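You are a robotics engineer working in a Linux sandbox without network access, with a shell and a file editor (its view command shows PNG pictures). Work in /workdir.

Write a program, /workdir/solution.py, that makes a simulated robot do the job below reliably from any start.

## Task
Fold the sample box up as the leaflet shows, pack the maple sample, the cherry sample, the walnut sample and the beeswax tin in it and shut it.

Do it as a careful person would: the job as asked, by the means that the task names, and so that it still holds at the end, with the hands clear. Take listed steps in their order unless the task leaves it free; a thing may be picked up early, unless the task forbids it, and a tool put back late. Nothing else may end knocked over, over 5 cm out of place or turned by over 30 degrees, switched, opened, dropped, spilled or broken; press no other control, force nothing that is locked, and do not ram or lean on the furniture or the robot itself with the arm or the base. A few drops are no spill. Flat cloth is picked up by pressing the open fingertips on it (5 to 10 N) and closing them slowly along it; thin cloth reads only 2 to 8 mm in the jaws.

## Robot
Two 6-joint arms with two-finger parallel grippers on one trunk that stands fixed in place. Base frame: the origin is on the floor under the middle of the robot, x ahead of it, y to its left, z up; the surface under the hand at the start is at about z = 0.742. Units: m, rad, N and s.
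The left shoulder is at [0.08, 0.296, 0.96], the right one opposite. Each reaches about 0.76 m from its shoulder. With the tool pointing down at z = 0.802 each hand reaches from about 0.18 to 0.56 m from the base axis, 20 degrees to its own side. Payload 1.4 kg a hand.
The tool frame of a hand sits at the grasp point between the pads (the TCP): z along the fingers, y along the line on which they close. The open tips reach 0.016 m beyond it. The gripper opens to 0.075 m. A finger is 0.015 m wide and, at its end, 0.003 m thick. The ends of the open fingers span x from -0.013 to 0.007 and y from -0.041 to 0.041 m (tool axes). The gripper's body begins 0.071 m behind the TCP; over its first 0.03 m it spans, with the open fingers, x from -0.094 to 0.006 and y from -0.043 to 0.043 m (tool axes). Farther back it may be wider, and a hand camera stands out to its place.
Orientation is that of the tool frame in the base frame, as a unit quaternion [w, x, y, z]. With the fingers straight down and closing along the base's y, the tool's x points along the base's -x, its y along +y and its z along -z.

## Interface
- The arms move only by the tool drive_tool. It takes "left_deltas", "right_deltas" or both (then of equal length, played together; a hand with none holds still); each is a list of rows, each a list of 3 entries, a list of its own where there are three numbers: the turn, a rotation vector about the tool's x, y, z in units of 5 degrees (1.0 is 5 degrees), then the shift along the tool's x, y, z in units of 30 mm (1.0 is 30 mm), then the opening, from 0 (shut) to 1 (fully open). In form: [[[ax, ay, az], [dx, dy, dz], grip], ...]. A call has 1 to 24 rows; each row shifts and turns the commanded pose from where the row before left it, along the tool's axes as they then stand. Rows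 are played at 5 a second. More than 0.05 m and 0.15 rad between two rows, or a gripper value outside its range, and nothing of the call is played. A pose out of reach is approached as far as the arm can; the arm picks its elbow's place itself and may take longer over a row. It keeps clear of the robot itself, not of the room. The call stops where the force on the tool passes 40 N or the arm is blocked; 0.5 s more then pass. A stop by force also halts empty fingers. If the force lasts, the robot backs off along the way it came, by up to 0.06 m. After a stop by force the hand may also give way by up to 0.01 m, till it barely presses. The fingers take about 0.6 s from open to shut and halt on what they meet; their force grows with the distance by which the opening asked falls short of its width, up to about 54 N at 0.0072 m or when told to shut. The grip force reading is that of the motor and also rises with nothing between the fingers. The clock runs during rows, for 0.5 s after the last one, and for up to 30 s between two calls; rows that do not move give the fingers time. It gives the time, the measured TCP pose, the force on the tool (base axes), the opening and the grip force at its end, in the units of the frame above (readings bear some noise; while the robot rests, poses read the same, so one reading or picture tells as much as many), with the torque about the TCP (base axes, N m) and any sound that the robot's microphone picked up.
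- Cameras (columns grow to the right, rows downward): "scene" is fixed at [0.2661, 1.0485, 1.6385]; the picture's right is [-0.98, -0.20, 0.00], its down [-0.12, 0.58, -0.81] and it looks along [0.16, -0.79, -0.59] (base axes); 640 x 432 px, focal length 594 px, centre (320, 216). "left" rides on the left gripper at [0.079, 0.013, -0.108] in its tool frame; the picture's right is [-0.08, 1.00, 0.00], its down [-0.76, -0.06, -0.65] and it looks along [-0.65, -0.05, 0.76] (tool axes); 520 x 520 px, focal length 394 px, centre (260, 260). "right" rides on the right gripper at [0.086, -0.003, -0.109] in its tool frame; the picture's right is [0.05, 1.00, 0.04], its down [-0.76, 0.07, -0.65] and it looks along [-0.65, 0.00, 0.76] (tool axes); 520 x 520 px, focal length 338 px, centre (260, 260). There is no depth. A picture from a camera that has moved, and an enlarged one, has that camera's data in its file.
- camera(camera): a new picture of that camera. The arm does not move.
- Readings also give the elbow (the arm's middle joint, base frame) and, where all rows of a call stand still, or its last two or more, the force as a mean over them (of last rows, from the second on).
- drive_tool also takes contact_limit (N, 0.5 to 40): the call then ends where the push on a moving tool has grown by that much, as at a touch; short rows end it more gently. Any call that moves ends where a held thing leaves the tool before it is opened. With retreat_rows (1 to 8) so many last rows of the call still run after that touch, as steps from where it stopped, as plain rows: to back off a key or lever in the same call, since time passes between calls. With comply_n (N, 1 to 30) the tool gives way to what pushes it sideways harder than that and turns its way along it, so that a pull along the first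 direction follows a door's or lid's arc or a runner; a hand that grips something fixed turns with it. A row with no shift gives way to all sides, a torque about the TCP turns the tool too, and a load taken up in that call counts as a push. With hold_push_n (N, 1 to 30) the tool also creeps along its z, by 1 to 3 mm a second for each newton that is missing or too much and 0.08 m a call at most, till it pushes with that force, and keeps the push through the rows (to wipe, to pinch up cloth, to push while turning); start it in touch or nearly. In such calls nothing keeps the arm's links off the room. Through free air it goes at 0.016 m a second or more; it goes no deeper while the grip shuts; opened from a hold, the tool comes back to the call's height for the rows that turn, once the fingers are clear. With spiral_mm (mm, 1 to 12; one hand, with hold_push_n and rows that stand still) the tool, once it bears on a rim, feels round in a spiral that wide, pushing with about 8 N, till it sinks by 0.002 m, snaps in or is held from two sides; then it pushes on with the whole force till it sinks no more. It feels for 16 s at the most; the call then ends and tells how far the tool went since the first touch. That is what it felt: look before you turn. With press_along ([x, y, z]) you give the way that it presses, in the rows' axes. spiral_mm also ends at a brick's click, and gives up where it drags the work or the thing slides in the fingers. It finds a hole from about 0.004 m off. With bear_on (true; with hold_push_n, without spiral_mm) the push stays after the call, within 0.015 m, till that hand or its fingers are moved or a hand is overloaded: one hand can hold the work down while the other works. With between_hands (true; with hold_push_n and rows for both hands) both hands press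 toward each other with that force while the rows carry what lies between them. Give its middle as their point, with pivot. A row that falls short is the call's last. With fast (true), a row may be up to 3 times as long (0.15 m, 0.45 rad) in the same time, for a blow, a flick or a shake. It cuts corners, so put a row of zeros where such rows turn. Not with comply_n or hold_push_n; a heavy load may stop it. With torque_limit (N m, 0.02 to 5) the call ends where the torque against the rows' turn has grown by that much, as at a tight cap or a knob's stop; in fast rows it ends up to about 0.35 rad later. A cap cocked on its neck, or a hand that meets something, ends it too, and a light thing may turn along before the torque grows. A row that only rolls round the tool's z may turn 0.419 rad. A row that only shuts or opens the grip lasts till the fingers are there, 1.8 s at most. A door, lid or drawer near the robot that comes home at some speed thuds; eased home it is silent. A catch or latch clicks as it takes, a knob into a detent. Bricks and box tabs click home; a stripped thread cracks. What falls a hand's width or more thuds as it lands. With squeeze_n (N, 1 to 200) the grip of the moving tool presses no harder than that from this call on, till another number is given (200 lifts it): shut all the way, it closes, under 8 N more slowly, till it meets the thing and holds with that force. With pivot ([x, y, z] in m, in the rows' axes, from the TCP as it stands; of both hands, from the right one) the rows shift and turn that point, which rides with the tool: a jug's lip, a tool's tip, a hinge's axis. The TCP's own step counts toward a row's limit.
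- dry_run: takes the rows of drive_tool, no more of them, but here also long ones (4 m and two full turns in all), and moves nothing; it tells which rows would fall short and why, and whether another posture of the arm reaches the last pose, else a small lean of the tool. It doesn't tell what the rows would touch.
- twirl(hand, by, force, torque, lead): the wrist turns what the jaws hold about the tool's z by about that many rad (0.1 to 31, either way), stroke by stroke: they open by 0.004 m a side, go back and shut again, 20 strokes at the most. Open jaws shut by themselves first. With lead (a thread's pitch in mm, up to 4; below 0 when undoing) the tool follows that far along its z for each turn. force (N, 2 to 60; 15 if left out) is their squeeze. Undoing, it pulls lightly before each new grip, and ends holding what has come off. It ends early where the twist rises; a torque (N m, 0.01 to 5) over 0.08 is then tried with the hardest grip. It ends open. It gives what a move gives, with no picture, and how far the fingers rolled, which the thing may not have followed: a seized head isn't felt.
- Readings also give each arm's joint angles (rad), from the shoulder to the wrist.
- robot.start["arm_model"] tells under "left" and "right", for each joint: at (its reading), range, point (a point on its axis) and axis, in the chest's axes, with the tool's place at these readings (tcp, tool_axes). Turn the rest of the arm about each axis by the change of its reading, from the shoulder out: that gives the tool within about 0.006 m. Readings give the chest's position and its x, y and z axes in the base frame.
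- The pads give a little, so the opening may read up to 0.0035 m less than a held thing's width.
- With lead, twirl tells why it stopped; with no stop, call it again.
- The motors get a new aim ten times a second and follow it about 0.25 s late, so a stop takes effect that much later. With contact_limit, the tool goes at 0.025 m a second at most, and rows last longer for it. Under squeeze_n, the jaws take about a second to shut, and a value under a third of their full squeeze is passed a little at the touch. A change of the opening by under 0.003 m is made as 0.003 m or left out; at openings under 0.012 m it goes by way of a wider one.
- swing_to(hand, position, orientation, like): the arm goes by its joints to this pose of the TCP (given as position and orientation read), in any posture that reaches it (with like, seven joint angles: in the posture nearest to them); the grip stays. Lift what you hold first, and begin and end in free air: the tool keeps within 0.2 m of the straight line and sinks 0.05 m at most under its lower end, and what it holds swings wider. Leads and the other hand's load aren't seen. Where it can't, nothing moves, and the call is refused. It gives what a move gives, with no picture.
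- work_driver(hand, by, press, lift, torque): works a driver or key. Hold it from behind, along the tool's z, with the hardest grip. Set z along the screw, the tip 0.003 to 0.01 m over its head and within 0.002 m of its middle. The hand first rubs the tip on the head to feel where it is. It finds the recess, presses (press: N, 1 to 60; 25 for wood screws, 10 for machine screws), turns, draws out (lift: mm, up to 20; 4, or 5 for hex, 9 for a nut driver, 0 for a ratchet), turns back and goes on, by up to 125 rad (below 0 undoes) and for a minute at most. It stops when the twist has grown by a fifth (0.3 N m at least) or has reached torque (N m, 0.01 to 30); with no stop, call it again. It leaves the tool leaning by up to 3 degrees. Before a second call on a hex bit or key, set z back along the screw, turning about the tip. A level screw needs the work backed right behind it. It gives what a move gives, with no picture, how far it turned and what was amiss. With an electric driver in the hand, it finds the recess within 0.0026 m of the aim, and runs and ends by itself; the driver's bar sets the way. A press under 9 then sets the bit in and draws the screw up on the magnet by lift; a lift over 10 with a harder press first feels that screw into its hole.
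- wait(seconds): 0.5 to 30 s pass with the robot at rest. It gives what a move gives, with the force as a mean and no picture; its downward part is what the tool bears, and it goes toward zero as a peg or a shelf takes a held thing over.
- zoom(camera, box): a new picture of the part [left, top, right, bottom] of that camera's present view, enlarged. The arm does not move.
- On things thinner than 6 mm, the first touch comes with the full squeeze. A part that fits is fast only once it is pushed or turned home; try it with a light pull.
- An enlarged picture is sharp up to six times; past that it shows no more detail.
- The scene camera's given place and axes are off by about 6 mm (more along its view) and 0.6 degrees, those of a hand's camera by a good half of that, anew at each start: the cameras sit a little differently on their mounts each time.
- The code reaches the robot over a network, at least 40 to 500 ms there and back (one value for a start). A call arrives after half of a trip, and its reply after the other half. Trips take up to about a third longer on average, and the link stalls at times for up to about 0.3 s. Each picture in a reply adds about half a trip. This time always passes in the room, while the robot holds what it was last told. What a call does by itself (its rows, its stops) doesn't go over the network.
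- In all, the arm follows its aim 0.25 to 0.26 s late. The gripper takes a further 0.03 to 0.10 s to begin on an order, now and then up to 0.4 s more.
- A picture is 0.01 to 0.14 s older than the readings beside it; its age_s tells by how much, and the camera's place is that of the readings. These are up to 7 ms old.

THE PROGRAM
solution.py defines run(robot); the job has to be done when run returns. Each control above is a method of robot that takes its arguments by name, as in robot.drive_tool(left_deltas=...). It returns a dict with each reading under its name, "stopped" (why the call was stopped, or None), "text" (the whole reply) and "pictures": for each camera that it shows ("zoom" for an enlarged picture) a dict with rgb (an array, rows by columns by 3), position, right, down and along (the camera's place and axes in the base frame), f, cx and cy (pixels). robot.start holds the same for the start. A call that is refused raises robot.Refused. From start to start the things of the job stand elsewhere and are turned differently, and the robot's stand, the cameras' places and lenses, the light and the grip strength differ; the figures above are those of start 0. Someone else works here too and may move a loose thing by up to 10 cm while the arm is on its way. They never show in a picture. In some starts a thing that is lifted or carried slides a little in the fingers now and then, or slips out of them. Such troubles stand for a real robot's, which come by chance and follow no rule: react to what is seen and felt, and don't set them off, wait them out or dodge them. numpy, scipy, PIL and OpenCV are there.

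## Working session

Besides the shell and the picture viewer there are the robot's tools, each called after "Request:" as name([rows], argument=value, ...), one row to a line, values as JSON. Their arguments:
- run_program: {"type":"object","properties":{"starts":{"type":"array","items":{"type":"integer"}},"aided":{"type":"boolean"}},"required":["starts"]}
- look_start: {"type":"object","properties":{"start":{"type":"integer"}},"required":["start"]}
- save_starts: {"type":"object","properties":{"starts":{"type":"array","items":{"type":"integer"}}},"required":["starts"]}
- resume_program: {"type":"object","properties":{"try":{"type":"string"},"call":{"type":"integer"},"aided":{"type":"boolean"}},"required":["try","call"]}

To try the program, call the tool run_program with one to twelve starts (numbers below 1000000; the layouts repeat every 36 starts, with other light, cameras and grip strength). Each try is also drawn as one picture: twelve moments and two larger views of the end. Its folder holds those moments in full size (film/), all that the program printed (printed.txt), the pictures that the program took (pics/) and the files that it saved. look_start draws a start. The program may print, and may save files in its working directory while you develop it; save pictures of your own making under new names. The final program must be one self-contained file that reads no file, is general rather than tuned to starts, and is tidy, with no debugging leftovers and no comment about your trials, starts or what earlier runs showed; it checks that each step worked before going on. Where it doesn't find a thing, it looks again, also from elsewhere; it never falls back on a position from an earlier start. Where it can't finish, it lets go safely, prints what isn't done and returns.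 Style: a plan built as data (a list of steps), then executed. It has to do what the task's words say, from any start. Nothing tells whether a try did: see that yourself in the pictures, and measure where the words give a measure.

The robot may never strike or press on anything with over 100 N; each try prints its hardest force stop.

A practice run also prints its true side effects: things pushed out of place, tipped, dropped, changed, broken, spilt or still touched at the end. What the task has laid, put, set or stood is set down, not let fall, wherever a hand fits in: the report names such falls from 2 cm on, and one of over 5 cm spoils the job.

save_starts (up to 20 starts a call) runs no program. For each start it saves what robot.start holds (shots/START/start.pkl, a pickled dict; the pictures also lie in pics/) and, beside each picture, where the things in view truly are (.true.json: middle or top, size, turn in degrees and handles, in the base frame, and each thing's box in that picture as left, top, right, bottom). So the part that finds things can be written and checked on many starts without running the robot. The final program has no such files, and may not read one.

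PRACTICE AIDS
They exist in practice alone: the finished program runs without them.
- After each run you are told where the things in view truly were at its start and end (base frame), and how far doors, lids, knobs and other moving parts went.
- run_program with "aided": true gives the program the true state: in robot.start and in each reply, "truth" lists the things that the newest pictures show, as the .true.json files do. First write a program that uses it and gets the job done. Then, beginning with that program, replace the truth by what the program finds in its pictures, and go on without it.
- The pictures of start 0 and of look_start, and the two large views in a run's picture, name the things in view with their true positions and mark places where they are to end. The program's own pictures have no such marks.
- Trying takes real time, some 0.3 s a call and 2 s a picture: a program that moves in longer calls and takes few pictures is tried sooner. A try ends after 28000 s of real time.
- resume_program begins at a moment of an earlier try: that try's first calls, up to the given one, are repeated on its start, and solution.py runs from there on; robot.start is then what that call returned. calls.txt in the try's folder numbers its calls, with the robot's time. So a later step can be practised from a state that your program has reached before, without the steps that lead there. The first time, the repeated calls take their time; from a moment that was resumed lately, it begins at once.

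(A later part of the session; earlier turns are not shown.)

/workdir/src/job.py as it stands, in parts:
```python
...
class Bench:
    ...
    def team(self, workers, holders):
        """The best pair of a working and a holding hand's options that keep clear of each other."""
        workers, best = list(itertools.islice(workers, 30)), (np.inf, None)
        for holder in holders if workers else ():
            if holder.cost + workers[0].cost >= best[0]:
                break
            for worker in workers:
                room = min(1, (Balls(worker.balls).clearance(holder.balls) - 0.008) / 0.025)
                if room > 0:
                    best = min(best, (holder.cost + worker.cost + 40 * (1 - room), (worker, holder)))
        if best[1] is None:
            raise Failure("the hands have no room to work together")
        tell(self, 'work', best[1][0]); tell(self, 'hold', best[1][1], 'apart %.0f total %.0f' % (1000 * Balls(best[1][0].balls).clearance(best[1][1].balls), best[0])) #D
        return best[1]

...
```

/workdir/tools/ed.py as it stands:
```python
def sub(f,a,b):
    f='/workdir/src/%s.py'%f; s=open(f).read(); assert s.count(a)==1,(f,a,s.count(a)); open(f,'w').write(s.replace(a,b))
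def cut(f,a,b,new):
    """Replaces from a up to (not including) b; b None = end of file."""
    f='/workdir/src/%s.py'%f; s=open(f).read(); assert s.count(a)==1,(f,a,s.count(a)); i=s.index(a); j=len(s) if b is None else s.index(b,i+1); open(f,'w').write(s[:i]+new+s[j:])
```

```bash
cd /workdir && cat > /tmp/e.py <<'EOF'
exec(open('/workdir/tools/ed.py').read())
sub('job','''            for worker in workers:
                room =''','''            for worker in itertools.takewhile(lambda worker: holder.cost + worker.cost < best[0], workers):
                room =''')
EOF
python3 /tmp/e.py; ./mk full; export OMP_NUM_THREADS=1; rm -f /tmp/progress; (timeout 200 python3 tools/allplans.py "['118_start43/m3.0']" "[0,.344]" 1 > /tmp/a1 2>&1 & timeout 200 python3 tools/allplans.py "['118_start39/m3.0']" "[0,.31]" 1 > /tmp/a2 2>&1; wait); paste /tmp/a1 <(cut -c23- /tmp/a2)
```

```text
prise near side        62 | 79  tmax 0	 62 | 62  tmax 0
fold near side         46 | 58  tmax 5	 39 | 48  tmax 5
haul front             2 | 2  tmax 0	 2 | 2  tmax 0
lever far side         49 | 69  tmax 3	 56 | 56  tmax 3
fold far side          45 | 57  tmax 4	 37 | 37  tmax 3
tuck far front ear     7 | 31  tmax 1	 9 | 12  tmax 1
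tuck near front ear    4 | 4  tmax 1	 4 | 4  tmax 0
lever wall top         94 | 98  tmax 4	 98 | 99  tmax 4
roll_front             18 | 20  tmax 2	 18 | 18  tmax 1
haul back              2 | 3  tmax 0	 0 | 2  tmax 0
nip far back ear       5 | 35  tmax 0	 5 | 7  tmax 0
nip near back ear      8 | 8  tmax 0	 7 | 8  tmax 0
lever flap             59 | 72  tmax 3	 62 | 63  tmax 3
haul wing              2 | 3  tmax 0	 0 | 2  tmax 0
lever near wing        7 | 8  tmax 1	 7 | 7  tmax 1
lever far wing         62 | 74  tmax 1	 54 | 56  tmax 1
raise_back             24 | 20  tmax 0	 25 | 25  tmax 0
lay_back               0 | 2  tmax 0	 0 | 0  tmax 0
fold near wing         79 | 82  tmax 6	 73 | 74  tmax 5
fold far wing          60 | 73  tmax 4	 60 | 60  tmax 5
fold flap              38 | 48  tmax 4	 38 | 38  tmax 4
hoist back wall        7 | 10  tmax 1	 7 | 7  tmax 1
pack maple sample      12 | 14  tmax 0	 13 | 14  tmax 0
pack cherry sample     3 | 6  tmax 0	 0 | 0  tmax 0
close_ranks            0 | 0  tmax 0	 0 | 0  tmax 0
pack walnut sample     10 | 15  tmax 0	 0 | 0  tmax 0
pack beeswax tin       10 | 17  tmax 1	 10 | 10  tmax 1
tuck_flap              0 | 0  tmax 0	 0 | 0  tmax 0
press_lid              2 | 3  tmax 0	 2 | 2  tmax 0
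[('43', np.float32(0.28)), ('43', 0.344)]	6)), ('39', 0.31)]
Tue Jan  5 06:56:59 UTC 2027
```

Request:
run_program(starts=[39,43,55,38], aided=true)

```text
start 39: the program ran to its end; ended at 1128 s after 485 calls; force stops 0; side effects: sample box is still touched; picture: runs/119_start39/film.png
truly, at the start (base frame, m): sample box middle [0.487, -0.193, 0.746], turned 19.0 degrees; maple sample middle [0.481, 0.333, 0.754], turned 123.0 degrees; sample box inside top [0.486, -0.191, 0.748], turned 19.0 degrees; cherry sample middle [0.578, 0.221, 0.754], turned -177.0 degrees; walnut sample middle [0.741, 0.145, 0.754], turned -32.0 degrees; beeswax tin middle [0.567, -0.548, 0.755], turned 15.0 degrees; sample box left side middle [0.371, -0.233, 0.746], turned to 0.0 degrees (shut 90.0, open 0.0); sample box left front ear middle [0.406, -0.335, 0.746], turned to -0.0 degrees (shut 90.0, open 0.0); sample box left back ear middle [0.336, -0.132, 0.746], turned to 0.0 degrees (shut 90.0, open 0.0); sample box front wall middle [0.522, -0.295, 0.746], turned to -0.0 degrees (shut 90.0, open 0.0); sample box back wall middle [0.452, -0.092, 0.746], turned to -0.0 degrees (shut 90.0, open 0.0); sample box wall top middle [0.531, -0.322, 0.746], turned to -0.0 degrees (shut 90.0, open 0.0); sample box left lid wing middle [0.312, -0.029, 0.746], turned to 0.0 degrees (shut 90.0, open 0.0); sample box inner wall middle [0.54, -0.349, 0.746], turned to -0.0 degrees (shut 90.0, open 0.0); sample box lid middle [0.418, 0.005, 0.746], turned to 0.0 degrees (shut 90.0, open 0.0); sample box right side middle [0.602, -0.153, 0.746], turned to 0.0 degrees (shut 90.0, open 0.0)
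truly, at the end (base frame, m): sample box middle [0.4, -0.075, 0.746], turned 2.0 degrees; maple sample middle [0.337, 0.432, 0.754], turned -179.0 degrees; sample box inside top [0.4, -0.074, 0.748], turned 2.0 degrees; cherry sample middle [0.384, 0.504, 0.754], turned 179.0 degrees; walnut sample middle [0.476, 0.433, 0.754], turned -2.0 degrees; sample box back wall middle [0.397, 0.032, 0.746], turned to 0.0 degrees (shut 90.0, open 0.0); sample box wall top middle [0.402, -0.154, 0.797], turned to 94.6 degrees (shut 90.0, open 0.0); sample box inner wall middle [0.402, -0.15, 0.772], turned to 84.5 degrees (shut 90.0, open 0.0); sample box front wall middle [0.402, -0.157, 0.772], turned to 89.5 degrees (shut 90.0, open 0.0); sample box right side middle [0.496, -0.073, 0.772], turned to 90.0 degrees (shut 90.0, open 0.0); sample box left side middle [0.303, -0.078, 0.772], turned to 89.8 degrees (shut 90.0, open 0.0); sample box right back ear middle [0.505, 0.032, 0.772], turned to -23.7 degrees (shut 90.0, open 0.0); sample box left back ear middle [0.291, 0.027, 0.772], turned to -19.1 degrees (shut 90.0, open 0.0); sample box lid middle [0.394, 0.134, 0.746], turned to -0.0 degrees (shut 90.0, open 0.0); sample box right lid wing middle [0.505, 0.14, 0.747], turned to 1.2 degrees (shut 90.0, open 0.0); sample box left lid wing middle [0.282, 0.134, 0.747], turned to 0.3 degrees (shut 90.0, open 0.0)
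truly, parts that move: sample box left side turns from 90 (shut) to 0 (open) degrees: 0 at the start, 0 to 151.2 on the way, 89.8 at the end; sample box left front ear turns from 90 (shut) to 0 (open) degrees: -0 at the start, -38.6 to 154.3 on the way, 89.6 at the end; sample box left back ear turns from 90 (shut) to 0 (open) degrees: 0 at the start, -46.5 to 0 on the way, -19.1 at the end; sample box front wall turns from 90 (shut) to 0 (open) degrees: -0 at the start, -0 to 91.1 on the way, 89.5 at the end; sample box back wall turns from 90 (shut) to 0 (open) degrees: -0 at the start, -2.3 to 13.8 on the way, 0 at the end; sample box wall top turns from 90 (shut) to 0 (open) degrees: -0 at the start, -0 to 97 on the way, 94.6 at the end; sample box left lid wing turns from 90 (shut) to 0 (open) degrees: 0 at the start, 0 to 0.3 on the way, 0.3 at the end; sample box inner wall turns from 90 (shut) to 0 (open) degrees: -0 at the start, -0 to 109.2 on the way, 84.5 at the end
6 rs=90 wt=94.6 box [0.4, -0.075, 0.746] 2.0 tilt 0
CHECKPOINT t7.11 call 485 clock 1121.5
GAVE UP

start 43: the program ran to its end; ended at 1392 s after 730 calls; force stops 0; side effects: none; picture: runs/119_start43/film.png
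truly, at the start (base frame, m): sample box middle [0.484, 0.225, 0.734], turned 144.0 degrees; maple sample middle [0.347, 0.43, 0.742], turned -136.0 degrees; sample box inside top [0.483, 0.224, 0.736], turned 144.0 degrees; cherry sample middle [0.612, 0.532, 0.742], turned -171.0 degrees; walnut sample middle [0.709, 0.421, 0.742], turned 30.0 degrees; beeswax tin middle [0.542, -0.229, 0.743], turned -176.0 degrees; sample box lid flap middle [0.304, -0.023, 0.734], turned to 0.0 degrees (shut 90.0, open 0.0); sample box lid middle [0.361, 0.056, 0.734], turned to 0.0 degrees (shut 90.0, open 0.0); sample box right side middle [0.385, 0.297, 0.734], turned to 0.0 degrees (shut 90.0, open 0.0); sample box right lid wing middle [0.269, 0.119, 0.734], turned to 0.0 degrees (shut 90.0, open 0.0); sample box right front ear middle [0.449, 0.384, 0.734], turned to -0.0 degrees (shut 90.0, open 0.0); sample box left lid wing middle [0.449, -0.012, 0.734], turned to 0.0 degrees (shut 90.0, open 0.0); sample box right back ear middle [0.323, 0.211, 0.734], turned to 0.0 degrees (shut 90.0, open 0.0); sample box back wall middle [0.421, 0.138, 0.734], turned to -0.0 degrees (shut 90.0, open 0.0); sample box front wall middle [0.547, 0.312, 0.734], turned to -0.0 degrees (shut 90.0, open 0.0); sample box wall top middle [0.564, 0.335, 0.734], turned to -0.0 degrees (shut 90.0, open 0.0)
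truly, at the end (base frame, m): sample box middle [0.39, 0.02, 0.734], turned -176.0 degrees; sample box wall top middle [0.384, 0.098, 0.786], turned to 78.8 degrees (shut 90.0, open 0.0); sample box front wall middle [0.384, 0.101, 0.76], turned to 89.6 degrees (shut 90.0, open 0.0); sample box inner wall middle [0.385, 0.094, 0.761], turned to 100.3 degrees (shut 90.0, open 0.0); sample box lid flap middle [0.385, 0.09, 0.764], turned to 87.2 degrees (shut 90.0, open 0.0); sample box back wall middle [0.396, -0.063, 0.76], turned to 87.6 degrees (shut 90.0, open 0.0); sample box right side middle [0.294, 0.013, 0.76], turned to 89.6 degrees (shut 90.0, open 0.0); sample box right lid wing middle [0.299, 0.009, 0.765], turned to 91.5 degrees (shut 90.0, open 0.0); sample box lid middle [0.391, 0.013, 0.785], turned to 92.6 degrees (shut 90.0, open 0.0)
truly, parts that move: sample box lid flap turns from 90 (shut) to 0 (open) degrees: 0 at the start, 0 to 123.3 on the way, 87.2 at the end; sample box lid turns from 90 (shut) to 0 (open) degrees: 0 at the start, -2.6 to 92.6 on the way, 92.6 at the end; sample box right side turns from 90 (shut) to 0 (open) degrees: 0 at the start, 0 to 151.3 on the way, 89.6 at the end; sample box right lid wing turns from 90 (shut) to 0 (open) degrees: 0 at the start, -0.1 to 172 on the way, 91.5 at the end; sample box right front ear turns from 90 (shut) to 0 (open) degrees: -0 at the start, -39.3 to 154.7 on the way, 89.6 at the end; sample box left lid wing turns from 90 (shut) to 0 (open) degrees: 0 at the start, 0 to 172 on the way, 91.5 at the end; sample box right back ear turns from 90 (shut) to 0 (open) degrees: 0 at the start, -46.8 to 168.8 on the way, 90 at the end; sample box back wall turns from 90 (shut) to 0 (open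) degrees: -0 at the start, -9.1 to 90.5 on the way, 87.6 at the end
=89.6 wt=78.8 box [0.39, 0.02, 0.734] -176.0 tilt 0
CHECKPOINT t19.4 call 730 clock 1391.0
GAVE UP

start 55: the program ran to its end; ended at 709 s after 387 calls; force stops 1, the hardest at 43 N; side effects: sample box front is still touched; sample box right side is still touched; sample box right back ear is still touched; picture: runs/119_start55/film.png
truly, at the start (base frame, m): sample box middle [0.365, -0.087, 0.733], turned 173.0 degrees; maple sample middle [0.531, 0.121, 0.74], turned 163.0 degrees; sample box inside top [0.365, -0.089, 0.734], turned 173.0 degrees; cherry sample middle [0.289, 0.231, 0.74], turned 69.0 degrees; walnut sample middle [0.573, 0.2, 0.74], turned -39.0 degrees; beeswax tin middle [0.364, -0.462, 0.74], turned -58.0 degrees; sample box back wall middle [0.351, -0.194, 0.733], turned to -0.0 degrees (shut 90.0, open 0.0); sample box right back ear middle [0.23, -0.178, 0.733], turned to 0.0 degrees (shut 90.0, open 0.0); sample box right side middle [0.244, -0.072, 0.733], turned to 0.0 degrees (shut 90.0, open 0.0); sample box lid middle [0.338, -0.295, 0.733], turned to 0.0 degrees (shut 90.0, open 0.0); sample box right lid wing middle [0.227, -0.284, 0.733], turned to 0.0 degrees (shut 90.0, open 0.0); sample box left back ear middle [0.472, -0.209, 0.733], turned to 0.0 degrees (shut 90.0, open 0.0); sample box front wall middle [0.379, 0.019, 0.733], turned to -0.0 degrees (shut 90.0, open 0.0); sample box right front ear middle [0.258, 0.035, 0.733], turned to -0.0 degrees (shut 90.0, open 0.0); sample box left side middle [0.486, -0.103, 0.733], turned to 0.0 degrees (shut 90.0, open 0.0); sample box wall top middle [0.382, 0.048, 0.733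], turned to -0.0 degrees (shut 90.0, open 0.0)
truly, at the end (base frame, m): sample box middle [0.394, 0.102, 0.804], turned 174.0 degrees; maple sample middle [0.361, 0.415, 0.74], turned 180.0 degrees; sample box inside top [0.394, 0.102, 0.806], turned 174.0 degrees; cherry sample middle [0.336, 0.341, 0.74], turned -180.0 degrees; walnut sample middle [0.471, 0.342, 0.74], turned 0.0 degrees; beeswax tin middle [0.364, -0.462, 0.74], turned -58.0 degrees; sample box front wall middle [0.402, 0.177, 0.736], turned to 45.4 degrees (shut 90.0, open 0.0); sample box wall top middle [0.405, 0.206, 0.733], turned to 7.0 degrees (shut 90.0, open 0.0); sample box right back ear middle [0.28, 0.068, 0.902], turned to -12.5 degrees (shut 90.0, open 0.0); sample box inner wall middle [0.408, 0.234, 0.733], turned to 1.4 degrees (shut 90.0, open 0.0); sample box right front ear middle [0.327, 0.187, 0.757], turned to 78.6 degrees (shut 90.0, open 0.0); sample box right side middle [0.293, 0.133, 0.819], turned to 75.0 degrees (shut 90.0, open 0.0); sample box left front ear middle [0.472, 0.167, 0.755], turned to 80.7 degrees (shut 90.0, open 0.0); sample box back wall middle [0.387, 0.036, 0.888], turned to -2.8 degrees (shut 90.0, open 0.0); sample box left side middle [0.495, 0.112, 0.819], turned to 83.6 degrees (shut 90.0, open 0.0); sample box right lid wing middle [0.268, -0.021, 0.967], turned to 0.1 degrees (shut 90.0, open 0.0)
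truly, parts that move: sample box back wall turns from 90 (shut) to 0 (open) degrees: -0 at the start, -3.2 to 14.4 on the way, -2.8 at the end; sample box right back ear turns from 90 (shut) to 0 (open) degrees: 0 at the start, -41.4 to 0 on the way, -12.5 at the end; sample box right side turns from 90 (shut) to 0 (open) degrees: 0 at the start, 0 to 150.2 on the way, 75 at the end; sample box lid turns from 90 (shut) to 0 (open) degrees: 0 at the start, 0 to 0.3 on the way, 0 at the end; sample box right lid wing turns from 90 (shut) to 0 (open) degrees: 0 at the start, 0 to 0.1 on the way, 0.1 at the end; sample box left back ear turns from 90 (shut) to 0 (open) degrees: 0 at the start, -42.5 to 1 on the way, -21.9 at the end; sample box front wall turns from 90 (shut) to 0 (open) degrees: -0 at the start, -0 to 45.4 on the way, 45.4 at the end; sample box right front ear turns from 90 (shut) to 0 (open) degrees: -0 at the start, -36.9 to 155.7 on the way, 78.6 at the end
.6 rs=75 wt=7 box [0.394, 0.102, 0.804] 174.0 tilt 52
CHECKPOINT t7.4 call 387 clock 709.0
GAVE UP

start 38: the program ran to its end; ended at 1020 s after 508 calls; force stops 0; side effects: sample box is still touched; picture: runs/119_start38/film.png
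truly, at the start (base frame, m): sample box middle [0.441, -0.019, 0.737], turned -159.0 degrees; maple sample middle [0.522, 0.287, 0.744], turned 90.0 degrees; sample box inside top [0.442, -0.02, 0.739], turned -159.0 degrees; cherry sample middle [0.386, 0.282, 0.744], turned -52.0 degrees; walnut sample middle [0.685, 0.321, 0.744], turned 93.0 degrees; beeswax tin middle [0.312, -0.243, 0.745], turned -84.0 degrees; sample box inner wall middle [0.383, 0.135, 0.737], turned to -0.0 degrees (shut 90.0, open 0.0); sample box right side middle [0.327, -0.062, 0.737], turned to 0.0 degrees (shut 90.0, open 0.0); sample box wall top middle [0.393, 0.109, 0.737], turned to -0.0 degrees (shut 90.0, open 0.0); sample box right back ear middle [0.365, -0.162, 0.737], turned to 0.0 degrees (shut 90.0, open 0.0); sample box front wall middle [0.403, 0.082, 0.737], turned to -0.0 degrees (shut 90.0, open 0.0); sample box right front ear middle [0.289, 0.039, 0.737], turned to -0.0 degrees (shut 90.0, open 0.0); sample box back wall middle [0.479, -0.119, 0.737], turned to -0.0 degrees (shut 90.0, open 0.0); sample box left front ear middle [0.517, 0.125, 0.737], turned to -0.0 degrees (shut 90.0, open 0.0); sample box right lid wing middle [0.412, -0.257, 0.737], turned to 0.0 degrees (shut 90.0, open 0.0); sample box lid middle [0.515, -0.214, 0.737], turned to 0.0 degrees (shut 90.0, open 0.0)
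truly, at the end (base frame, m): sample box middle [0.39, 0.076, 0.737], turned -180.0 degrees; maple sample middle [0.333, 0.411, 0.744], turned 180.0 degrees; sample box inside top [0.39, 0.074, 0.739], turned -180.0 degrees; cherry sample middle [0.336, 0.339, 0.744], turned 0.0 degrees; walnut sample middle [0.469, 0.339, 0.744], turned -1.0 degrees; sample box back wall middle [0.391, -0.031, 0.737], turned to 0.0 degrees (shut 90.0, open 0.0); sample box inner wall middle [0.39, 0.185, 0.75], turned to 125.4 degrees (shut 90.0, open 0.0); sample box right front ear middle [0.317, 0.157, 0.768], turned to 82.8 degrees (shut 90.0, open 0.0); sample box right side middle [0.289, 0.075, 0.763], turned to 79.0 degrees (shut 90.0, open 0.0); sample box left side middle [0.488, 0.076, 0.763], turned to 88.4 degrees (shut 90.0, open 0.0); sample box front wall middle [0.39, 0.182, 0.743], turned to 13.5 degrees (shut 90.0, open 0.0); sample box wall top middle [0.39, 0.208, 0.753], turned to 53.1 degrees (shut 90.0, open 0.0); sample box left front ear middle [0.458, 0.156, 0.764], turned to 87.1 degrees (shut 90.0, open 0.0); sample box right back ear middle [0.277, -0.029, 0.76], turned to -25.2 degrees (shut 90.0, open 0.0); sample box left back ear middle [0.5, -0.028, 0.762], turned to -25.3 degrees (shut 90.0, open 0.0); sample box lid middle [0.391, -0.133, 0.737], turned to -0.0 degrees (shut 90.0, open 0.0)
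truly, parts that move: sample box inner wall turns from 90 (shut) to 0 (open) degrees: -0 at the start, -0 to 125.5 on the way, 125.4 at the end; sample box right side turns from 90 (shut) to 0 (open) degrees: 0 at the start, 0 to 151.6 on the way, 79 at the end; sample box wall top turns from 90 (shut) to 0 (open) degrees: -0 at the start, -0 to 60.3 on the way, 53.1 at the end; sample box right back ear turns from 90 (shut) to 0 (open) degrees: 0 at the start, -48 to 0 on the way, -25.2 at the end; sample box front wall turns from 90 (shut) to 0 (open) degrees: -0 at the start, -0.1 to 92.3 on the way, 13.5 at the end; sample box right front ear turns from 90 (shut) to 0 (open) degrees: -0 at the start, -39.9 to 154.8 on the way, 82.8 at the end; sample box back wall turns from 90 (shut) to 0 (open) degrees: -0 at the start, -2.3 to 14.7 on the way, 0 at the end; sample box left front ear turns from 90 (shut) to 0 (open) degrees: -0 at the start, -40.4 to 156.2 on the way, 87.1 at the end
s=79 wt=53.1 box [0.39, 0.076, 0.737] -180.0 tilt 0
CHECKPOINT t7.10 call 508 clock 1014.8
GAVE UP
```

```bash
cd /workdir && ./outs 'Trouble|TROUBLE|GAVE|ALL DONE|Error|Abort' 220
```

```text
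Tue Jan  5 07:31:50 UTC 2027
== /workdir/runs/119_start38
Trouble at the step 'roll the front wall over the ears and lock it': the wall top stays flat.
   TROUBLE at call 397 lever fw=11.6 lfe=79.5 ls=86.4 rbe=-25.2 rfe=78.7 rs=82.4 wt=8 box [0.39, 0.075, 0.737] 180.0 tilt 0
Trouble at the step 'roll the front wall over the ears and lock it': the front wall doesn't stay rolled.
   TROUBLE at call 440 roll_front>check_roll fw=51.5 iw=69.2 lbe=-25.4 lfe=87.6 ls=90.3 rbe=-25.2 rfe=87.4 rs=90.1 wt=34.5 box [0.39, 0.075, 0.737] -180.0 tilt 0
Trouble at the step 'roll the front wall over the ears and lock it': the front wall doesn't stay rolled.
   TROUBLE at call 473 roll_front>check_roll fw=16.5 iw=68.5 lbe=-25.3 lfe=80.5 ls=87.3 rbe=-25.2 rfe=75.3 rs=86 wt=32.7 box [0.39, 0.075, 0.737] -180.0 tilt 0
Trouble at the step 'roll the front wall over the ears and lock it': the front wall doesn't stay rolled.
   TROUBLE at call 505 roll_front>check_roll fw=13.4 iw=125.5 lbe=-25.3 lfe=87 ls=88.4 rbe=-25.2 rfe=82.2 rs=79 wt=53.1 box [0.39, 0.076, 0.737] -180.0 tilt 0
GAVE UP
== /workdir/runs/119_start39
Trouble at the step 'roll the front wall over the ears and lock it': the front wall doesn't stay rolled.
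   TROUBLE at call 363 roll_front>check_roll fw=89.5 iw=98.9 lbe=-24.5 lfe=89.6 ls=90.1 rbe=-23.8 rfe=89.6 rs=90.1 wt=80.2 box [0.396, -0.072, 0.746] 0.0 tilt 0
Trouble at the step 'roll the front wall over the ears and lock it': the front wall doesn't stay rolled.
   TROUBLE at call 397 roll_front>check_roll fw=89.5 iw=84.8 lbe=-24.5 lfe=89.6 ls=90.1 rbe=-23.8 rfe=89.6 rs=90.1 wt=94.4 box [0.397, -0.071, 0.746] 0.0 tilt 0
Trouble at the step 'roll the front wall over the ears and lock it': the front wall doesn't stay rolled.
   TROUBLE at call 429 roll_front>check_roll fw=89.5 iw=84.5 lbe=-24.5 lfe=89.6 ls=90 rbe=-23.8 rfe=89.6 rs=89.9 wt=94.7 box [0.396, -0.068, 0.746] 0.0 tilt 0
Trouble at the step 'roll the front wall over the ears and lock it': the front wall doesn't stay rolled.
   TROUBLE at call 482 roll_front>check_roll fw=89.5 iw=84.5 lbe=-19.1 lfe=89.6 ls=89.8 rbe=-23.7 rfe=89.6 rs=90 wt=94.6 box [0.4, -0.075, 0.746] 2.0 tilt 0
GAVE UP
== /workdir/runs/119_start43
Trouble at the step 'shut the lid': the flap doesn't go in.
   TROUBLE at call 686 tuck_flap>guide_flap bw=87.5 fw=89.6 iw=100.3 lbe=91.1 lfe=89.6 lid=61.7 lf=123.1 rbe=91.6 rfe=89.6 wt=78.8 box [0.395, 0.013, 0.734] -177.0 tilt 0
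Trouble at the step 'shut the lid': the left hand has no room.
   TROUBLE at call 698 haul>choose bw=87.6 fw=89.6 iw=100.3 lfe=89.6 lid=92.6 lf=87.2 rbe=90 rlw=91.5 rs=89.6 wt=78.8 box [0.39, 0.02, 0.734] -176.0 tilt 0
Trouble at the step 'shut the lid': the left hand has no room.
   TROUBLE at call 710 haul>choose fw=89.6 iw=100.3 lfe=89.6 llw=91.5 ls=91.5 lid=92.6 lf=87.2 rlw=91.5 rs=89.6 wt=78.8 box [0.39, 0.02, 0.734] -176.0 tilt 0
Trouble at the step 'shut the lid': the left hand has no room.
   TROUBLE at call 727 haul>choose bw=87.6 fw=89.6 iw=100.3 lfe=89.6 lid=92.6 lf=87.2 rbe=90 rlw=91.5 rs=89.6 wt=78.8 box [0.39, 0.02, 0.734] -176.0 tilt 0
GAVE UP
== /workdir/runs/119_start55
Trouble at the step 'roll the front wall over the ears and lock it': an arm has fallen short of its way.
   TROUBLE at call 356 lever>move>play>play>give_up bw=-2.8 fw=45.4 lfe=80.7 ls=83.6 rbe=-12.6 rfe=78.6 rs=74.9 wt=7 box [0.394, 0.102, 0.804] 174.0 tilt 52
Trouble at the step 'roll the front wall over the ears and lock it': an arm has fallen short of its way.
   TROUBLE at call 360 back_off>move>play>give_up bw=-2.8 fw=45.4 lfe=80.7 ls=83.6 rbe=-12.5 rfe=78.6 rs=74.9 wt=7 box [0.394, 0.102, 0.804] 174.0 tilt 52
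Trouble at the step 'roll the front wall over the ears and lock it': an arm was stopped on its way.
   TROUBLE at call 372 back_off>rise>move>play>play>play>play bw=-2.8 fw=45.4 lfe=80.7 ls=83.6 rbe=-12.5 rfe=78.6 rs=74.9 wt=7 box [0.394, 0.102, 0.804] 174.0 tilt 52
Trouble at the step 'roll the front wall over the ears and lock it': an arm was stopped on its way.
   TROUBLE at call 384 back_off>rise>move>play>play>play>play bw=-2.8 fw=45.4 lfe=80.7 ls=83.6 rbe=-12.5 rfe=78.6 rs=75 wt=7 box [0.394, 0.102, 0.804] 174.0 tilt 52
GAVE UP
```

```bash
cd /workdir && cat > seg <<'EOF'
#!/bin/bash
# seg RUN_START FROM TO [width] : part of a log between two MOVE numbers (regex)
sed -n "/^MOVE $2/,/^MOVE $3/p" /workdir/runs/${1/_/_start}/printed.txt | grep -v "^CHECKPOINT\|trouble:" | sed -E 's/ box \[[^]]*\] [-0-9.]+//; s/ +/ /g' | cut -c1-${4:-190}
EOF
chmod +x seg; ./seg 119_55 7.1 XX | head -40; ./seg 119_38 7.1 7.5 | sed -E 's/(lbe|rbe)=[-.0-9]* //g'
```

```text
MOVE 7.1 lever lid wall top call 341
 work cost 46 room 1.00 at (104 62 27) lean 18 z (-25 -17) q (62 23 113 26 97 -34) q3>60 0.9
 hold cost 31 room 0.45 at (2 -122 2) lean 10 z (6 16) q (5 33 113 35 78 81) q3>111 apart 26 total 89 
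 lag 0.9
 [349] watch ns=75(83.3)[26/60] nfe=56(79.7)[4/10] nbe=-15(-18.6)[34/69] fit 386/483 moved [1. 1.] 0.0 err [-5. 3. 2.] tilt 0
 [351] right hand out of reach, approached as far as the arm can: row 15 (row 15: the arm would meet the other arm; short by 0.005 m and 0.0 rad)
 [353] stopped in row 4 (left hand): the force on the tool passed its limit at 43 N (the readings are from after the stop); the commanded pose is now the measured one
 [356] right hand out of reach, approached as far as the arm can: row 1 (row 1: the arm would meet the other arm; short by 0.006 m and 0.017 rad)
Trouble at the step 'roll the front wall over the ears and lock it': an arm has fallen short of its way.
 TROUBLE at call 356 lever>move>play>play>give_up bw=-2.8 fw=45.4 lfe=80.7 ls=83.6 rbe=-12.6 rfe=78.6 rs=74.9 wt=7 tilt 52
 [360] left hand out of reach, approached as far as the arm can: row 2 (row 2: the arm would meet the other arm; short by 0.008 m and 0.035 rad)
Trouble at the step 'roll the front wall over the ears and lock it': an arm has fallen short of its way.
 TROUBLE at call 360 back_off>move>play>give_up bw=-2.8 fw=45.4 lfe=80.7 ls=83.6 rbe=-12.5 rfe=78.6 rs=74.9 wt=7 tilt 52
 [365] left hand out of reach, approached as far as the arm can: row 1 (row 1: the arm would meet the other arm; short by 0.017 m and 0.0 rad)
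 [367] left hand out of reach, approached as far as the arm can: row 1 (row 1: the arm would meet the other arm; short by 0.043 m and 0.0 rad)
 [369] left hand out of reach, approached as far as the arm can: row 1 (row 1: the arm would meet the other arm; short by 0.046 m and 0.0 rad)
 [371] left hand out of reach, approached as far as the arm can: row 1 (row 1: the arm would meet the other arm; short by 0.045 m and 0.0 rad)
Trouble at the step 'roll the front wall over the ears and lock it': an arm was stopped on its way.
 TROUBLE at call 372 back_off>rise>move>play>play>play>play bw=-2.8 fw=45.4 lfe=80.7 ls=83.6 rbe=-12.5 rfe=78.6 rs=74.9 wt=7 tilt 52
 [377] left hand out of reach, approached as far as the arm can: row 1 (row 1: the arm would meet the other arm; short by 0.014 m and 0.0 rad)
 [379] left hand out of reach, approached as far as the arm can: row 1 (row 1: the arm would meet the other arm; short by 0.043 m and 0.0 rad)
 [381] left hand out of reach, approached as far as the arm can: row 1 (row 1: the arm would meet the other arm; short by 0.045 m and 0.0 rad)
 [383] left hand out of reach, approached as far as the arm can: row 1 (row 1: the arm would meet the other arm; short by 0.042 m and 0.0 rad)
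Trouble at the step 'roll the front wall over the ears and lock it': an arm was stopped on its way.
 TROUBLE at call 384 back_off>rise>move>play>play>play>play bw=-2.8 fw=45.4 lfe=80.7 ls=83.6 rbe=-12.5 rfe=78.6 rs=75 wt=7 tilt 52
GAVE UP
 
MOVE 7.1 lever lid wall top call 379
 work cost 49 room 1.00 at (100 40 28) lean 21 z (-12 -34) q (56 25 108 29 84 -40) q3>62 0.9
 hold cost 44 room 0.73 at (3 -123 4) lean 30 z (-11 49) q (0 34 118 22 62 31) q3>116 apart 39 total 94 
 lag 0.9
 [387] watch nbe=-22(-25.2)[14/16] fit 337/386 moved [-1. 4.] 0.0 err [ 9. 11. 0.] tilt 0
 r aim [100. -55.4 149.2] is [100.7 -37.4 127.3] F [-0.5 5. -6.1] push [ 0.8 -2.1 7.1] g3.2
 [390] lever: bw=-2.3 fw=28 lfe=79.4 ls=86.6 rfe=78.7 rs=84.5 wt=22.5 tilt 51
 [397] watch fw=0(11.6)[24/26] wt=11(8.0)[2/2] nbe=-22(-25.2)[5/6] fit 445/558 moved [4. 5.] -0.5 err [10. 9. 0.] tilt 0
Trouble at the step 'roll the front wall over the ears and lock it': the wall top stays flat.
 TROUBLE at call 397 lever fw=11.6 lfe=79.5 ls=86.4 rfe=78.7 rs=82.4 wt=8 tilt 0
 left cost 18 room 1.00 at (120 10 221) lean 20 z (-21 -27) q (55 24 79 84 109 17) q3>79 
 [409] watch fw=0(11.6)[34/41] wt=16(8.0)[3/4] fit 499/679 moved [ 0. -2.] 0.1 err [10. 7. 0.] tilt 0
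MOVE 7.2 haul front call 409
 station miss [ -5.6 -12. ] [-0.2]
MOVE 7.3 lever lid wall top call 409
MOVE 7.4 roll_front call 409
 work cost 11 room 1.00 at (-0 -216 -1) lean 10 z (-17 -0) q (12 23 111 38 93 12) q3>105 
 hold cost 24 room 1.00 at (1 55 2) lean 10 z (-5 -17) q (36 49 83 44 84 78) q3>80 apart 41 total 35 
 [416] watch fw=0(11.5)[2/5] wt=15(8.0)[0/0] nbe=-22(-25.2)[8/18] fit 272/353 moved [0. 1.] 0.0 err [11. 8. 0.] tilt 0
 up [-66.7 74.5] g59.9 [-0.4 3.7 -3.1] fw=92.2 iw=9.6 lfe=107.7 ls=83 rfe=103.9 rs=81.3 wt=21.6 tilt 0
 [-57.2 65.7] g66.3 [-0.3 2.9 -5.2] fw=92.3 iw=11.5 lfe=109.7 ls=83 rfe=104.8 rs=81.2 wt=48.2 tilt 0
 [-54.3 60.4] g66.1 [-0.8 3.3 -9.5] fw=92.3 iw=14 lfe=109.7 ls=83 rfe=105.4 rs=81.7 wt=58.4 tilt 0
 [-53.9 57.5] g66.1 [ -1.5 4.3 -17.5] fw=92.2 iw=26 lfe=108.7 ls=83 rfe=105.7 rs=82.4 wt=56.2 tilt 0
 ease [-55.1 68.2] g66.3 [ 0. 2.2 -0.3] fw=91 iw=15.7 lfe=95.4 ls=83 rfe=95.5 rs=83 wt=45.2 tilt 0
 [-53.3 62.7] g66.5 [ 0. 1.9 -3. ] fw=91.2 iw=18.8 lfe=97.3 ls=83 rfe=97.3 rs=83 wt=53.1 tilt 0
 [-52. 58.] g66.3 [-0.5 2.7 -7.7] fw=91.2 iw=27.5 lfe=98.3 ls=83.2 rfe=98.3 rs=83.2 wt=56.1 tilt 0
 [-52.6 51.8] g66.1 [ -0.9 3.5 -14. ] fw=91.1 iw=50.7 lfe=96.7 ls=83.5 rfe=96.7 rs=83.5 wt=50 tilt 0
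 ease [-51.5 67. ] g66.5 [-0.1 1.6 0.7] fw=90.3 iw=30.4 lfe=92.9 ls=83.8 rfe=92.9 rs=83.8 wt=39.8 tilt 0
 [-49.4 61.7] g66.5 [-0.1 1.1 -2.1] fw=90.8 iw=34.2 lfe=94.2 ls=84 rfe=94.2 rs=84 wt=45.4 tilt 0
 [-48.7 51.5] g66.3 [ 0. 1.4 -3.6] fw=90.9 iw=42.7 lfe=96.1 ls=84.4 rfe=96.1 rs=84.4 wt=56.6 tilt 0
 [-48.7 40.4] g66.7 [ 0.2 1.3 -11. ] fw=90.7 iw=73.5 lfe=93.8 ls=84.7 rfe=93.8 rs=84.7 wt=49.9 tilt 0
 down [-55.9 8.2] g27.9 [ 0.2 -0.3 -2.6] fw=88.7 iw=101.1 lfe=89.5 ls=87.2 rfe=89.5 rs=87.2 wt=57.4 tilt 0
 shut [-71. 8.] g8.4 [0.1 1.3 3.5] fw=90.5 iw=119.2 lfe=90 ls=87.9 rfe=90 rs=87.9 wt=60.3 tilt 0
 locked 0 [-74.1 99.2] g0.0 [-0.2 -0.4 1.8] fw=51.5 iw=69.2 lfe=87.6 ls=90.3 rfe=87.4 rs=90.1 wt=34.5 tilt 0
 [440] watch fw=52(51.5)[32/36] wt=85(34.5)[30/30] iw=108(69.2)[0/3] ffe=108(87.6)[2/12] fit 244/303 moved [-3. 1.] 0.2 err [8. 9. 0.] tilt 0
Trouble at the step 'roll the front wall over the ears and lock it': the front wall doesn't stay rolled.
 TROUBLE at call 440 roll_front>check_roll fw=51.5 iw=69.2 lfe=87.6 ls=90.3 rfe=87.4 rs=90.1 wt=34.5 tilt 0
 left cost 21 room 1.00 at (52 -18 175) lean 0 z (0 0) q (36 27 82 72 90 -3) q3>82 
 [452] watch wt=84(34.5)[48/48] iw=108(69.2)[1/6] nfe=114(87.4)[2/15] fit 415/560 moved [ 2. -0.] -0.1 err [10. 9. 0.] tilt 0
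MOVE 7.5 haul front call 452
MOVE 7.10 roll_front call 485
 work cost 31 room 1.00 at (0 -216 -1) lean 10 z (-17 -0) q (12 23 111 38 93 12) q3>105 
 hold cost 23 room 1.00 at (1 55 2) lean 10 z (-5 -17) q (36 49 82 45 84 78) q3>79 apart 41 total 54 
 [490] watch wt=37(32.7)[16/16] iw=73(68.4)[35/62] ns=82(86.0)[31/48] nbe=-20(-25.2)[4/18] ffe=65(80.5)[11/16] fit 267/353 moved [-4. -2.] 0.1 err [7. 6. 0.] tilt 0
 up [-89.6 49.3] g59.1 [ -1.5 8.2 -13.5] fw=47.3 iw=81.3 lfe=104.2 ls=89.1 rfe=107 rs=88.4 wt=42 tilt 0
 [-51.4 58. ] g64.2 [0.2 0.7 0.1] fw=27.6 iw=70.7 lfe=83.1 ls=89.1 rfe=81.8 rs=88.4 wt=34.3 tilt 0
 [-50.3 45.2] g64.4 [ 0.3 0.6 -0.1] fw=25.1 iw=74.1 lfe=82.5 ls=89.1 rfe=81 rs=88.4 wt=34.8 tilt 0
 [-55.1 28.6] g64.4 [ 0.7 1. -0.9] fw=8.9 iw=87.4 lfe=80.5 ls=89.1 rfe=79.8 rs=88.4 wt=39.3 tilt 0
 down [-75.1 4.8] g27.6 [ 0.1 3.1 -2.9] iw=124.4 lfe=85.4 ls=89.1 rfe=85.4 rs=88.4 wt=55.9 tilt 0
 shut [-70.9 12.8] g0.0 [0. 0.7 1.2] fw=13.7 iw=124 lfe=87.2 ls=88.9 rfe=83.5 rs=79 wt=54.5 tilt 0
 locked 0 [-79. 100.7] g0.0 [0.1 0.4 1.1] fw=13.3 iw=125.5 lfe=87 ls=88.4 rfe=82.1 rs=79 wt=53.1 tilt 0
 [505] watch fw=11(13.4)[3/3] wt=77(53.1)[38/39] iw=102(125.5)[10/10] ns=83(79.0)[19/33] nfe=91(82.2)[4/6] ffe=92(87.0)[9/10] fit 236/266 moved [-1. 0.] -0.0 err [7. 7. 0.] tilt 0
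Trouble at the step 'roll the front wall over the ears and lock it': the front wall doesn't stay rolled.
 TROUBLE at call 505 roll_front>check_roll fw=13.4 iw=125.5 lfe=87 ls=88.4 rfe=82.2 rs=79 wt=53.1 tilt 0
GAVE UP
 
```

```bash
cd /workdir && (./seg 119_39 7.1 7.3; ./seg 119_43 7.1 8.0) | sed -E 's/(lbe|rbe)=[-.0-9]* //g'
```

```text
MOVE 7.1 lever lid wall top call 309
 work cost 48 room 1.00 at (100 40 28) lean 21 z (-11 -34) q (57 21 111 23 83 -37) q3>65 0.9
 hold cost 48 room 0.65 at (3 -123 4) lean 30 z (-10 49) q (-0 33 115 25 60 30) q3>113 apart 42 total 96 
 lag 0.9
 [317] watch fit 411/448 moved [-1. -1.] -0.0 err [-5. -1. 2.] tilt 0
 l aim [ 99.8 -55.5 149.2] is [100.3 -36.1 136. ] F [ 0.2 5.1 -6. ] push [ 0.7 -1.6 4.6] g3.1
 [320] lever: bw=-1.6 fw=18.6 lfe=79.3 ls=84.5 rfe=80.8 rs=86.2 wt=30.1 tilt 49
 [327] watch fw=0(6.7)[2/2] wt=30(12.5)[1/2] nfe=83(79.3)[15/24] fit 575/673 moved [-0. -9.] -0.1 err [-8. -5. 2.] tilt 0
 DONE (61 s) fw=6.7 lfe=79.3 ls=82.3 rfe=80.8 rs=86.2 wt=12.5 tilt 0
MOVE 7.2 roll_front call 327
 work cost 0 room 1.00 at (-0 -216 -2) lean 0 z (-0 0) q (10 31 98 52 89 11) q3>92 
 hold cost 18 room 1.00 at (-0 60 2) lean 0 z (-0 0) q (39 50 76 51 88 82) q3>72 apart 36 total 18 
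 [333] watch fw=0(6.7)[2/2] wt=27(12.5)[0/0] nfe=83(79.3)[9/19] fit 355/426 moved [-0. 0.] 0.1 err [-8. -4. 2.] tilt 0
 up [-56.8 78.7] g60.2 [-0.3 2.3 -3.3] fw=91 iw=8.4 lfe=94.1 ls=81.7 rfe=95.8 rs=83.8 wt=31.8 tilt 0
 [-49.7 71.3] g66.2 [-0.1 1.8 -6.4] fw=91.1 iw=11.8 lfe=96.4 ls=82 rfe=97.4 rs=83.8 wt=45.7 tilt 0
 [-44.7 59.7] g66.2 [ 0.1 1.2 -7. ] fw=91.1 iw=14.1 lfe=98.9 ls=84.1 rfe=98.9 rs=84.1 wt=63.4 tilt 0
 [-44.3 47.3] g66.2 [ 0.1 1.1 -9.7] fw=90.7 iw=31 lfe=96.7 ls=87.1 rfe=96.8 rs=87.1 wt=72 tilt 0
 ease [-49.3 70.9] g66.2 [ 0. 0.7 -1.3] fw=87.9 iw=16.4 lfe=89.4 ls=87.2 rfe=89.4 rs=87.2 wt=49.2 tilt 0
 [-47.9 65. ] g66.2 [ 0.1 0.7 -3.6] fw=86.2 iw=18.1 lfe=89.2 ls=87.2 rfe=89.2 rs=87.2 wt=58 tilt 0
 [-44.5 53.5] g66.2 [ 0.4 0.3 -3.9] fw=87.9 iw=23.2 lfe=89.7 ls=87.3 rfe=89.7 rs=87.3 wt=70.6 tilt 0
 [-44.3 38. ] g66.2 [ 0.3 0.1 -5.2] fw=90.6 iw=26.1 lfe=92.6 ls=89.5 rfe=92.6 rs=89.5 wt=91.7 tilt 0
 [344] stopped in row 10 (right hand): the held thing left the tool; the commanded pose is now the measured one
 [347] stopped in row 1 (right hand): the held thing left the tool; the commanded pose is now the measured one
 [350] stopped in row 1 (right hand): the held thing left the tool; the commanded pose is now the measured one
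 down [-51.8 9. ] g26.9 [ 0.1 -1. -3.2] fw=88.8 iw=61.1 lfe=89.5 ls=90.1 rfe=89.5 rs=90.1 wt=96.8 tilt 0
 shut [-67.6 9.6] g8.6 [-0.2 0.5 2.2] fw=89.9 iw=108.9 lfe=89.6 ls=90.1 rfe=89.6 rs=90.1 wt=71.3 tilt 0
 locked 0 [-78.4 101.6] g0.0 [0.1 0.7 1.1] fw=89.5 iw=98.9 lfe=89.6 ls=90.1 rfe=89.6 rs=90.1 wt=80.2 tilt 0
 [363] watch fw=89(89.5)[0/0] wt=73(80.2)[0/0] iw=98(98.9)[0/0] fit 259/288 moved [3. 4.] 0.3 err [-3. -2. 2.] tilt 0
Trouble at the step 'roll the front wall over the ears and lock it': the front wall doesn't stay rolled.
 TROUBLE at call 363 roll_front>check_roll fw=89.5 iw=98.9 lfe=89.6 ls=90.1 rfe=89.6 rs=90.1 wt=80.2 tilt 0
 right cost 20 room 1.00 at (84 38 181) lean 20 z (-23 -26) q (54 35 69 80 108 14) q3>69 
 [376] watch wt=73(80.2)[5/8] fit 434/536 moved [-2. 0.] -0.0 err [-5. -2. 2.] tilt 0
MOVE 7.3 haul front call 376
MOVE 7.10 lever lid wall top call 441
 work cost 63 room 1.00 at (97 62 28) lean 30 z (-2 -50) q (49 15 121 15 70 -41) q3>77 0.9
 hold cost 112 room 0.20 at (-1 -123 5) lean 40 z (-14 63) q (-7 36 122 18 49 67) q3>120 apart 51 total 175 
 lag 0.9
 [447] watch wt=0(94.7)[0/3] iw=49(84.5)[16/63] ffe=79(89.6)[4/12] fit 359/465 moved [ 0. -4.] -0.1 err [-5. -6. 2.] tilt 0
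 l aim [ 97.3 -41.5 168.3] is [100.1 -23.9 161.7] F [ 0.6 4.5 -1.8] push [-0.1 -2.6 1.7] g2.6
 [450] lever: bw=-2.3 fw=89.5 iw=85.4 lfe=89.6 ls=89.6 rfe=89.6 rs=89.9 wt=93.8 tilt 21
 [457] watch wt=47(93.8)[39/39] iw=44(85.4)[33/136] fit 488/634 moved [-1. -4.] -0.8 err [-5. -3. 2.] tilt 0
 [457] watch wt=47(93.8)[39/39] iw=44(85.4)[31/137] fit 486/635 moved [-1. -4.] -0.8 err [-5. -3. 2.] tilt 0
 [457] watch wt=45(93.8)[39/39] iw=49(85.4)[60/152] fit 522/655 moved [-1. -4.] -0.8 err [-5. -3. 2.] tilt 0
 DONE (59 s) fw=89.5 iw=85.4 lfe=89.6 ls=89.6 rfe=89.6 rs=89.9 wt=93.8 tilt 0
MOVE 7.11 roll_front call 457
 work cost 25 room 0.84 at (-0 -216 0) lean 20 z (34 0) q (9 51 70 79 86 10) q3>62 
 hold cost 19 room 1.00 at (-0 60 2) lean 0 z (-0 0) q (39 50 76 50 88 82) q3>72 apart 35 total 44 
 [463] watch wt=46(93.8)[1/1] iw=25(85.4)[3/17] fit 284/329 moved [1. 3.] -0.0 err [-5. 1. 2.] tilt 0
 up [-13.1 49.4] g59.5 [-1. -5.7 3. ] fw=89.5 iw=85.4 lfe=89.6 ls=89.6 rfe=89.6 rs=89.9 wt=93.8 tilt 0
 [-9.4 54.2] g65.5 [-1.3 -7.7 2.8] fw=89.5 iw=85.4 lfe=89.6 ls=89.6 rfe=89.6 rs=89.9 wt=93.8 tilt 0
 [-9.6 54.1] g65.5 [-0.8 -5.9 -1.9] fw=89.5 iw=85.4 lfe=89.6 ls=89.6 rfe=89.6 rs=89.9 wt=93.8 tilt 0
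 [-9.1 52.5] g65.5 [-0.6 -4.4 -7.5] fw=89.5 iw=85.4 lfe=89.6 ls=89.6 rfe=89.6 rs=89.9 wt=93.8 tilt 0
 ease [-39.5 67.4] g66.0 [ 0.6 -1.1 -0.4] fw=89.5 iw=85.4 lfe=89.6 ls=89.6 rfe=89.6 rs=89.9 wt=93.8 tilt 0
 [-42.7 54.6] g66.0 [ 0.6 -0.6 0.3] fw=89.5 iw=85.4 lfe=89.6 ls=89.6 rfe=89.6 rs=89.9 wt=93.8 tilt 0
 [-41.1 38.2] g66.0 [-0.3 -0.7 1.1] fw=89.5 iw=85.4 lfe=89.6 ls=89.6 rfe=89.6 rs=89.9 wt=93.8 tilt 0
 [-41. 17.5] g66.0 [-0.2 -0.7 0.8] fw=89.5 iw=85.4 lfe=89.6 ls=89.6 rfe=89.6 rs=89.9 wt=93.8 tilt 0
 down [-56.5 11.5] g27.1 [ 1.4 0.4 -3.8] fw=89.5 iw=85.5 lfe=89.6 ls=89.7 rfe=89.6 rs=89.9 wt=93.7 tilt 0
 shut [-72.3 12.7] g8.9 [1.2 2.1 0.8] fw=90 iw=86.9 lfe=89.6 ls=89.7 rfe=89.6 rs=89.9 wt=93.7 tilt 0
 locked 0 [-72.2 100.7] g0.0 [-0. -0.4 0.9] fw=89.5 iw=84.5 lfe=89.6 ls=89.8 rfe=89.6 rs=90 wt=94.6 tilt 0
 [482] watch fw=88(89.5)[18/18] wt=38(94.6)[18/18] iw=111(84.5)[1/19] fit 313/360 moved [4. 1.] 2.5 err [-5. 2. 2.] tilt 0
Trouble at the step 'roll the front wall over the ears and lock it': the front wall doesn't stay rolled.
 TROUBLE at call 482 roll_front>check_roll fw=89.5 iw=84.5 lfe=89.6 ls=89.8 rfe=89.6 rs=90 wt=94.6 tilt 0
GAVE UP
 
MOVE 7.1 lever lid wall top call 308
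 work cost 48 room 1.00 at (100 40 28) lean 21 z (-12 -34) q (57 23 112 22 83 -36) q3>67 0.9
 hold cost 43 room 0.73 at (-5 -127 4) lean 30 z (-33 38) q (3 26 130 2 70 36) q3>127 apart 41 total 91 
 lag 0.9
 [316] watch fit 459/515 moved [ 0. -1.] 0.0 err [-4. -0. 3.] tilt 0
 r aim [ 99.9 -55.4 149.2] is [100.7 -36.2 136.7] F [ 1.2 6.4 -5.5] push [ 0.4 -2.1 4.3] g3.2
 [319] lever: bw=-1.7 fw=13.9 lfe=79.6 ls=86.9 rfe=78.5 rs=85.2 wt=33.7 tilt 48
 [326] watch fw=0(4.3)[2/4] wt=26(14.3)[2/3] nfe=82(78.5)[22/31] fit 582/704 moved [2. 6.] -1.0 err [-5. 1. 3.] tilt 0
 DONE (54 s) fw=4.3 lfe=79.6 ls=86.9 rfe=78.5 rs=82.9 wt=14.3 tilt 0
MOVE 7.2 roll_front call 326
 work cost 0 room 1.00 at (-0 -216 -2) lean 0 z (0 0) q (11 34 96 51 90 12) q3>90 
 hold cost 18 room 1.00 at (0 60 2) lean 0 z (0 0) q (38 52 75 50 89 84) q3>72 apart 37 total 18 
 [332] watch fw=0(4.2)[2/2] wt=24(14.3)[0/0] fit 336/447 moved [2. 1.] -0.0 err [-3. 2. 3.] tilt 0
 up [-56.5 76.7] g60.3 [-0.8 2. -3.1] fw=90.8 iw=8.6 lfe=94.7 ls=84.3 rfe=94.5 rs=81.5 wt=34.9 tilt 0
 [-49. 67.9] g67.2 [-0.6 1.6 -5.2] fw=91.2 iw=11.6 lfe=100.5 ls=84.2 rfe=97.7 rs=82.3 wt=51 tilt 0
 [-45.7 59.9] g67.0 [-0.4 1.6 -7.5] fw=91.2 iw=16.9 lfe=100.2 ls=84.2 rfe=99 rs=83.7 wt=60.9 tilt 0
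 [-45.5 50.5] g67.0 [ -0.5 1.9 -11.5] fw=91 iw=42.9 lfe=98.1 ls=84.5 rfe=97.6 rs=84.4 wt=56.1 tilt 0
 ease [-47.1 68.2] g67.2 [-0.5 0.6 -0.1] fw=90.7 iw=25.9 lfe=93 ls=84.7 rfe=93.2 rs=84.6 wt=42.7 tilt 0
 [-46. 63.] g67.2 [-0.5 0.6 -2.9] fw=90.5 iw=28.5 lfe=93.3 ls=84.9 rfe=93.5 rs=84.7 wt=47.8 tilt 0
 [-43.9 52.6] g67.0 [-0.3 0.5 -4. ] fw=90.7 iw=35.6 lfe=95.1 ls=85.4 rfe=95.1 rs=85.4 wt=59.5 tilt 0
 [-45. 42.8] g67.2 [-0.3 1.2 -8. ] fw=90.7 iw=51.2 lfe=94.8 ls=86 rfe=94.9 rs=86 wt=63.2 tilt 0
 down [-53.1 11.6] g27.3 [-0.5 -0.5 -4.7] fw=89.3 iw=58.3 lfe=89.6 ls=90 rfe=89.6 rs=90 wt=97.1 tilt 0
 shut [-68. 12.8] g8.8 [-0.5 0.6 0.3] fw=89.9 iw=109.3 lfe=89.6 ls=90 rfe=89.6 rs=89.9 wt=70.9 tilt 0
 [349] heard: click, click
 locked 2 [-74.9 102.2] g0.0 [-0.2 0. 0.6] fw=89.5 iw=98.5 lfe=89.6 ls=89.6 rfe=89.6 rs=89.6 wt=80.5 tilt 0
 [352] watch fit 273/326 moved [-3. -4.] -0.2 err [-6. -1. 3.] tilt 0
 DONE (78 s) fw=89.5 iw=98.5 lfe=89.6 ls=89.6 rfe=89.6 rs=89.6 wt=80.5 tilt 0
STEP 8 turn in the back ears
MOVE 8.0 haul back call 352
```

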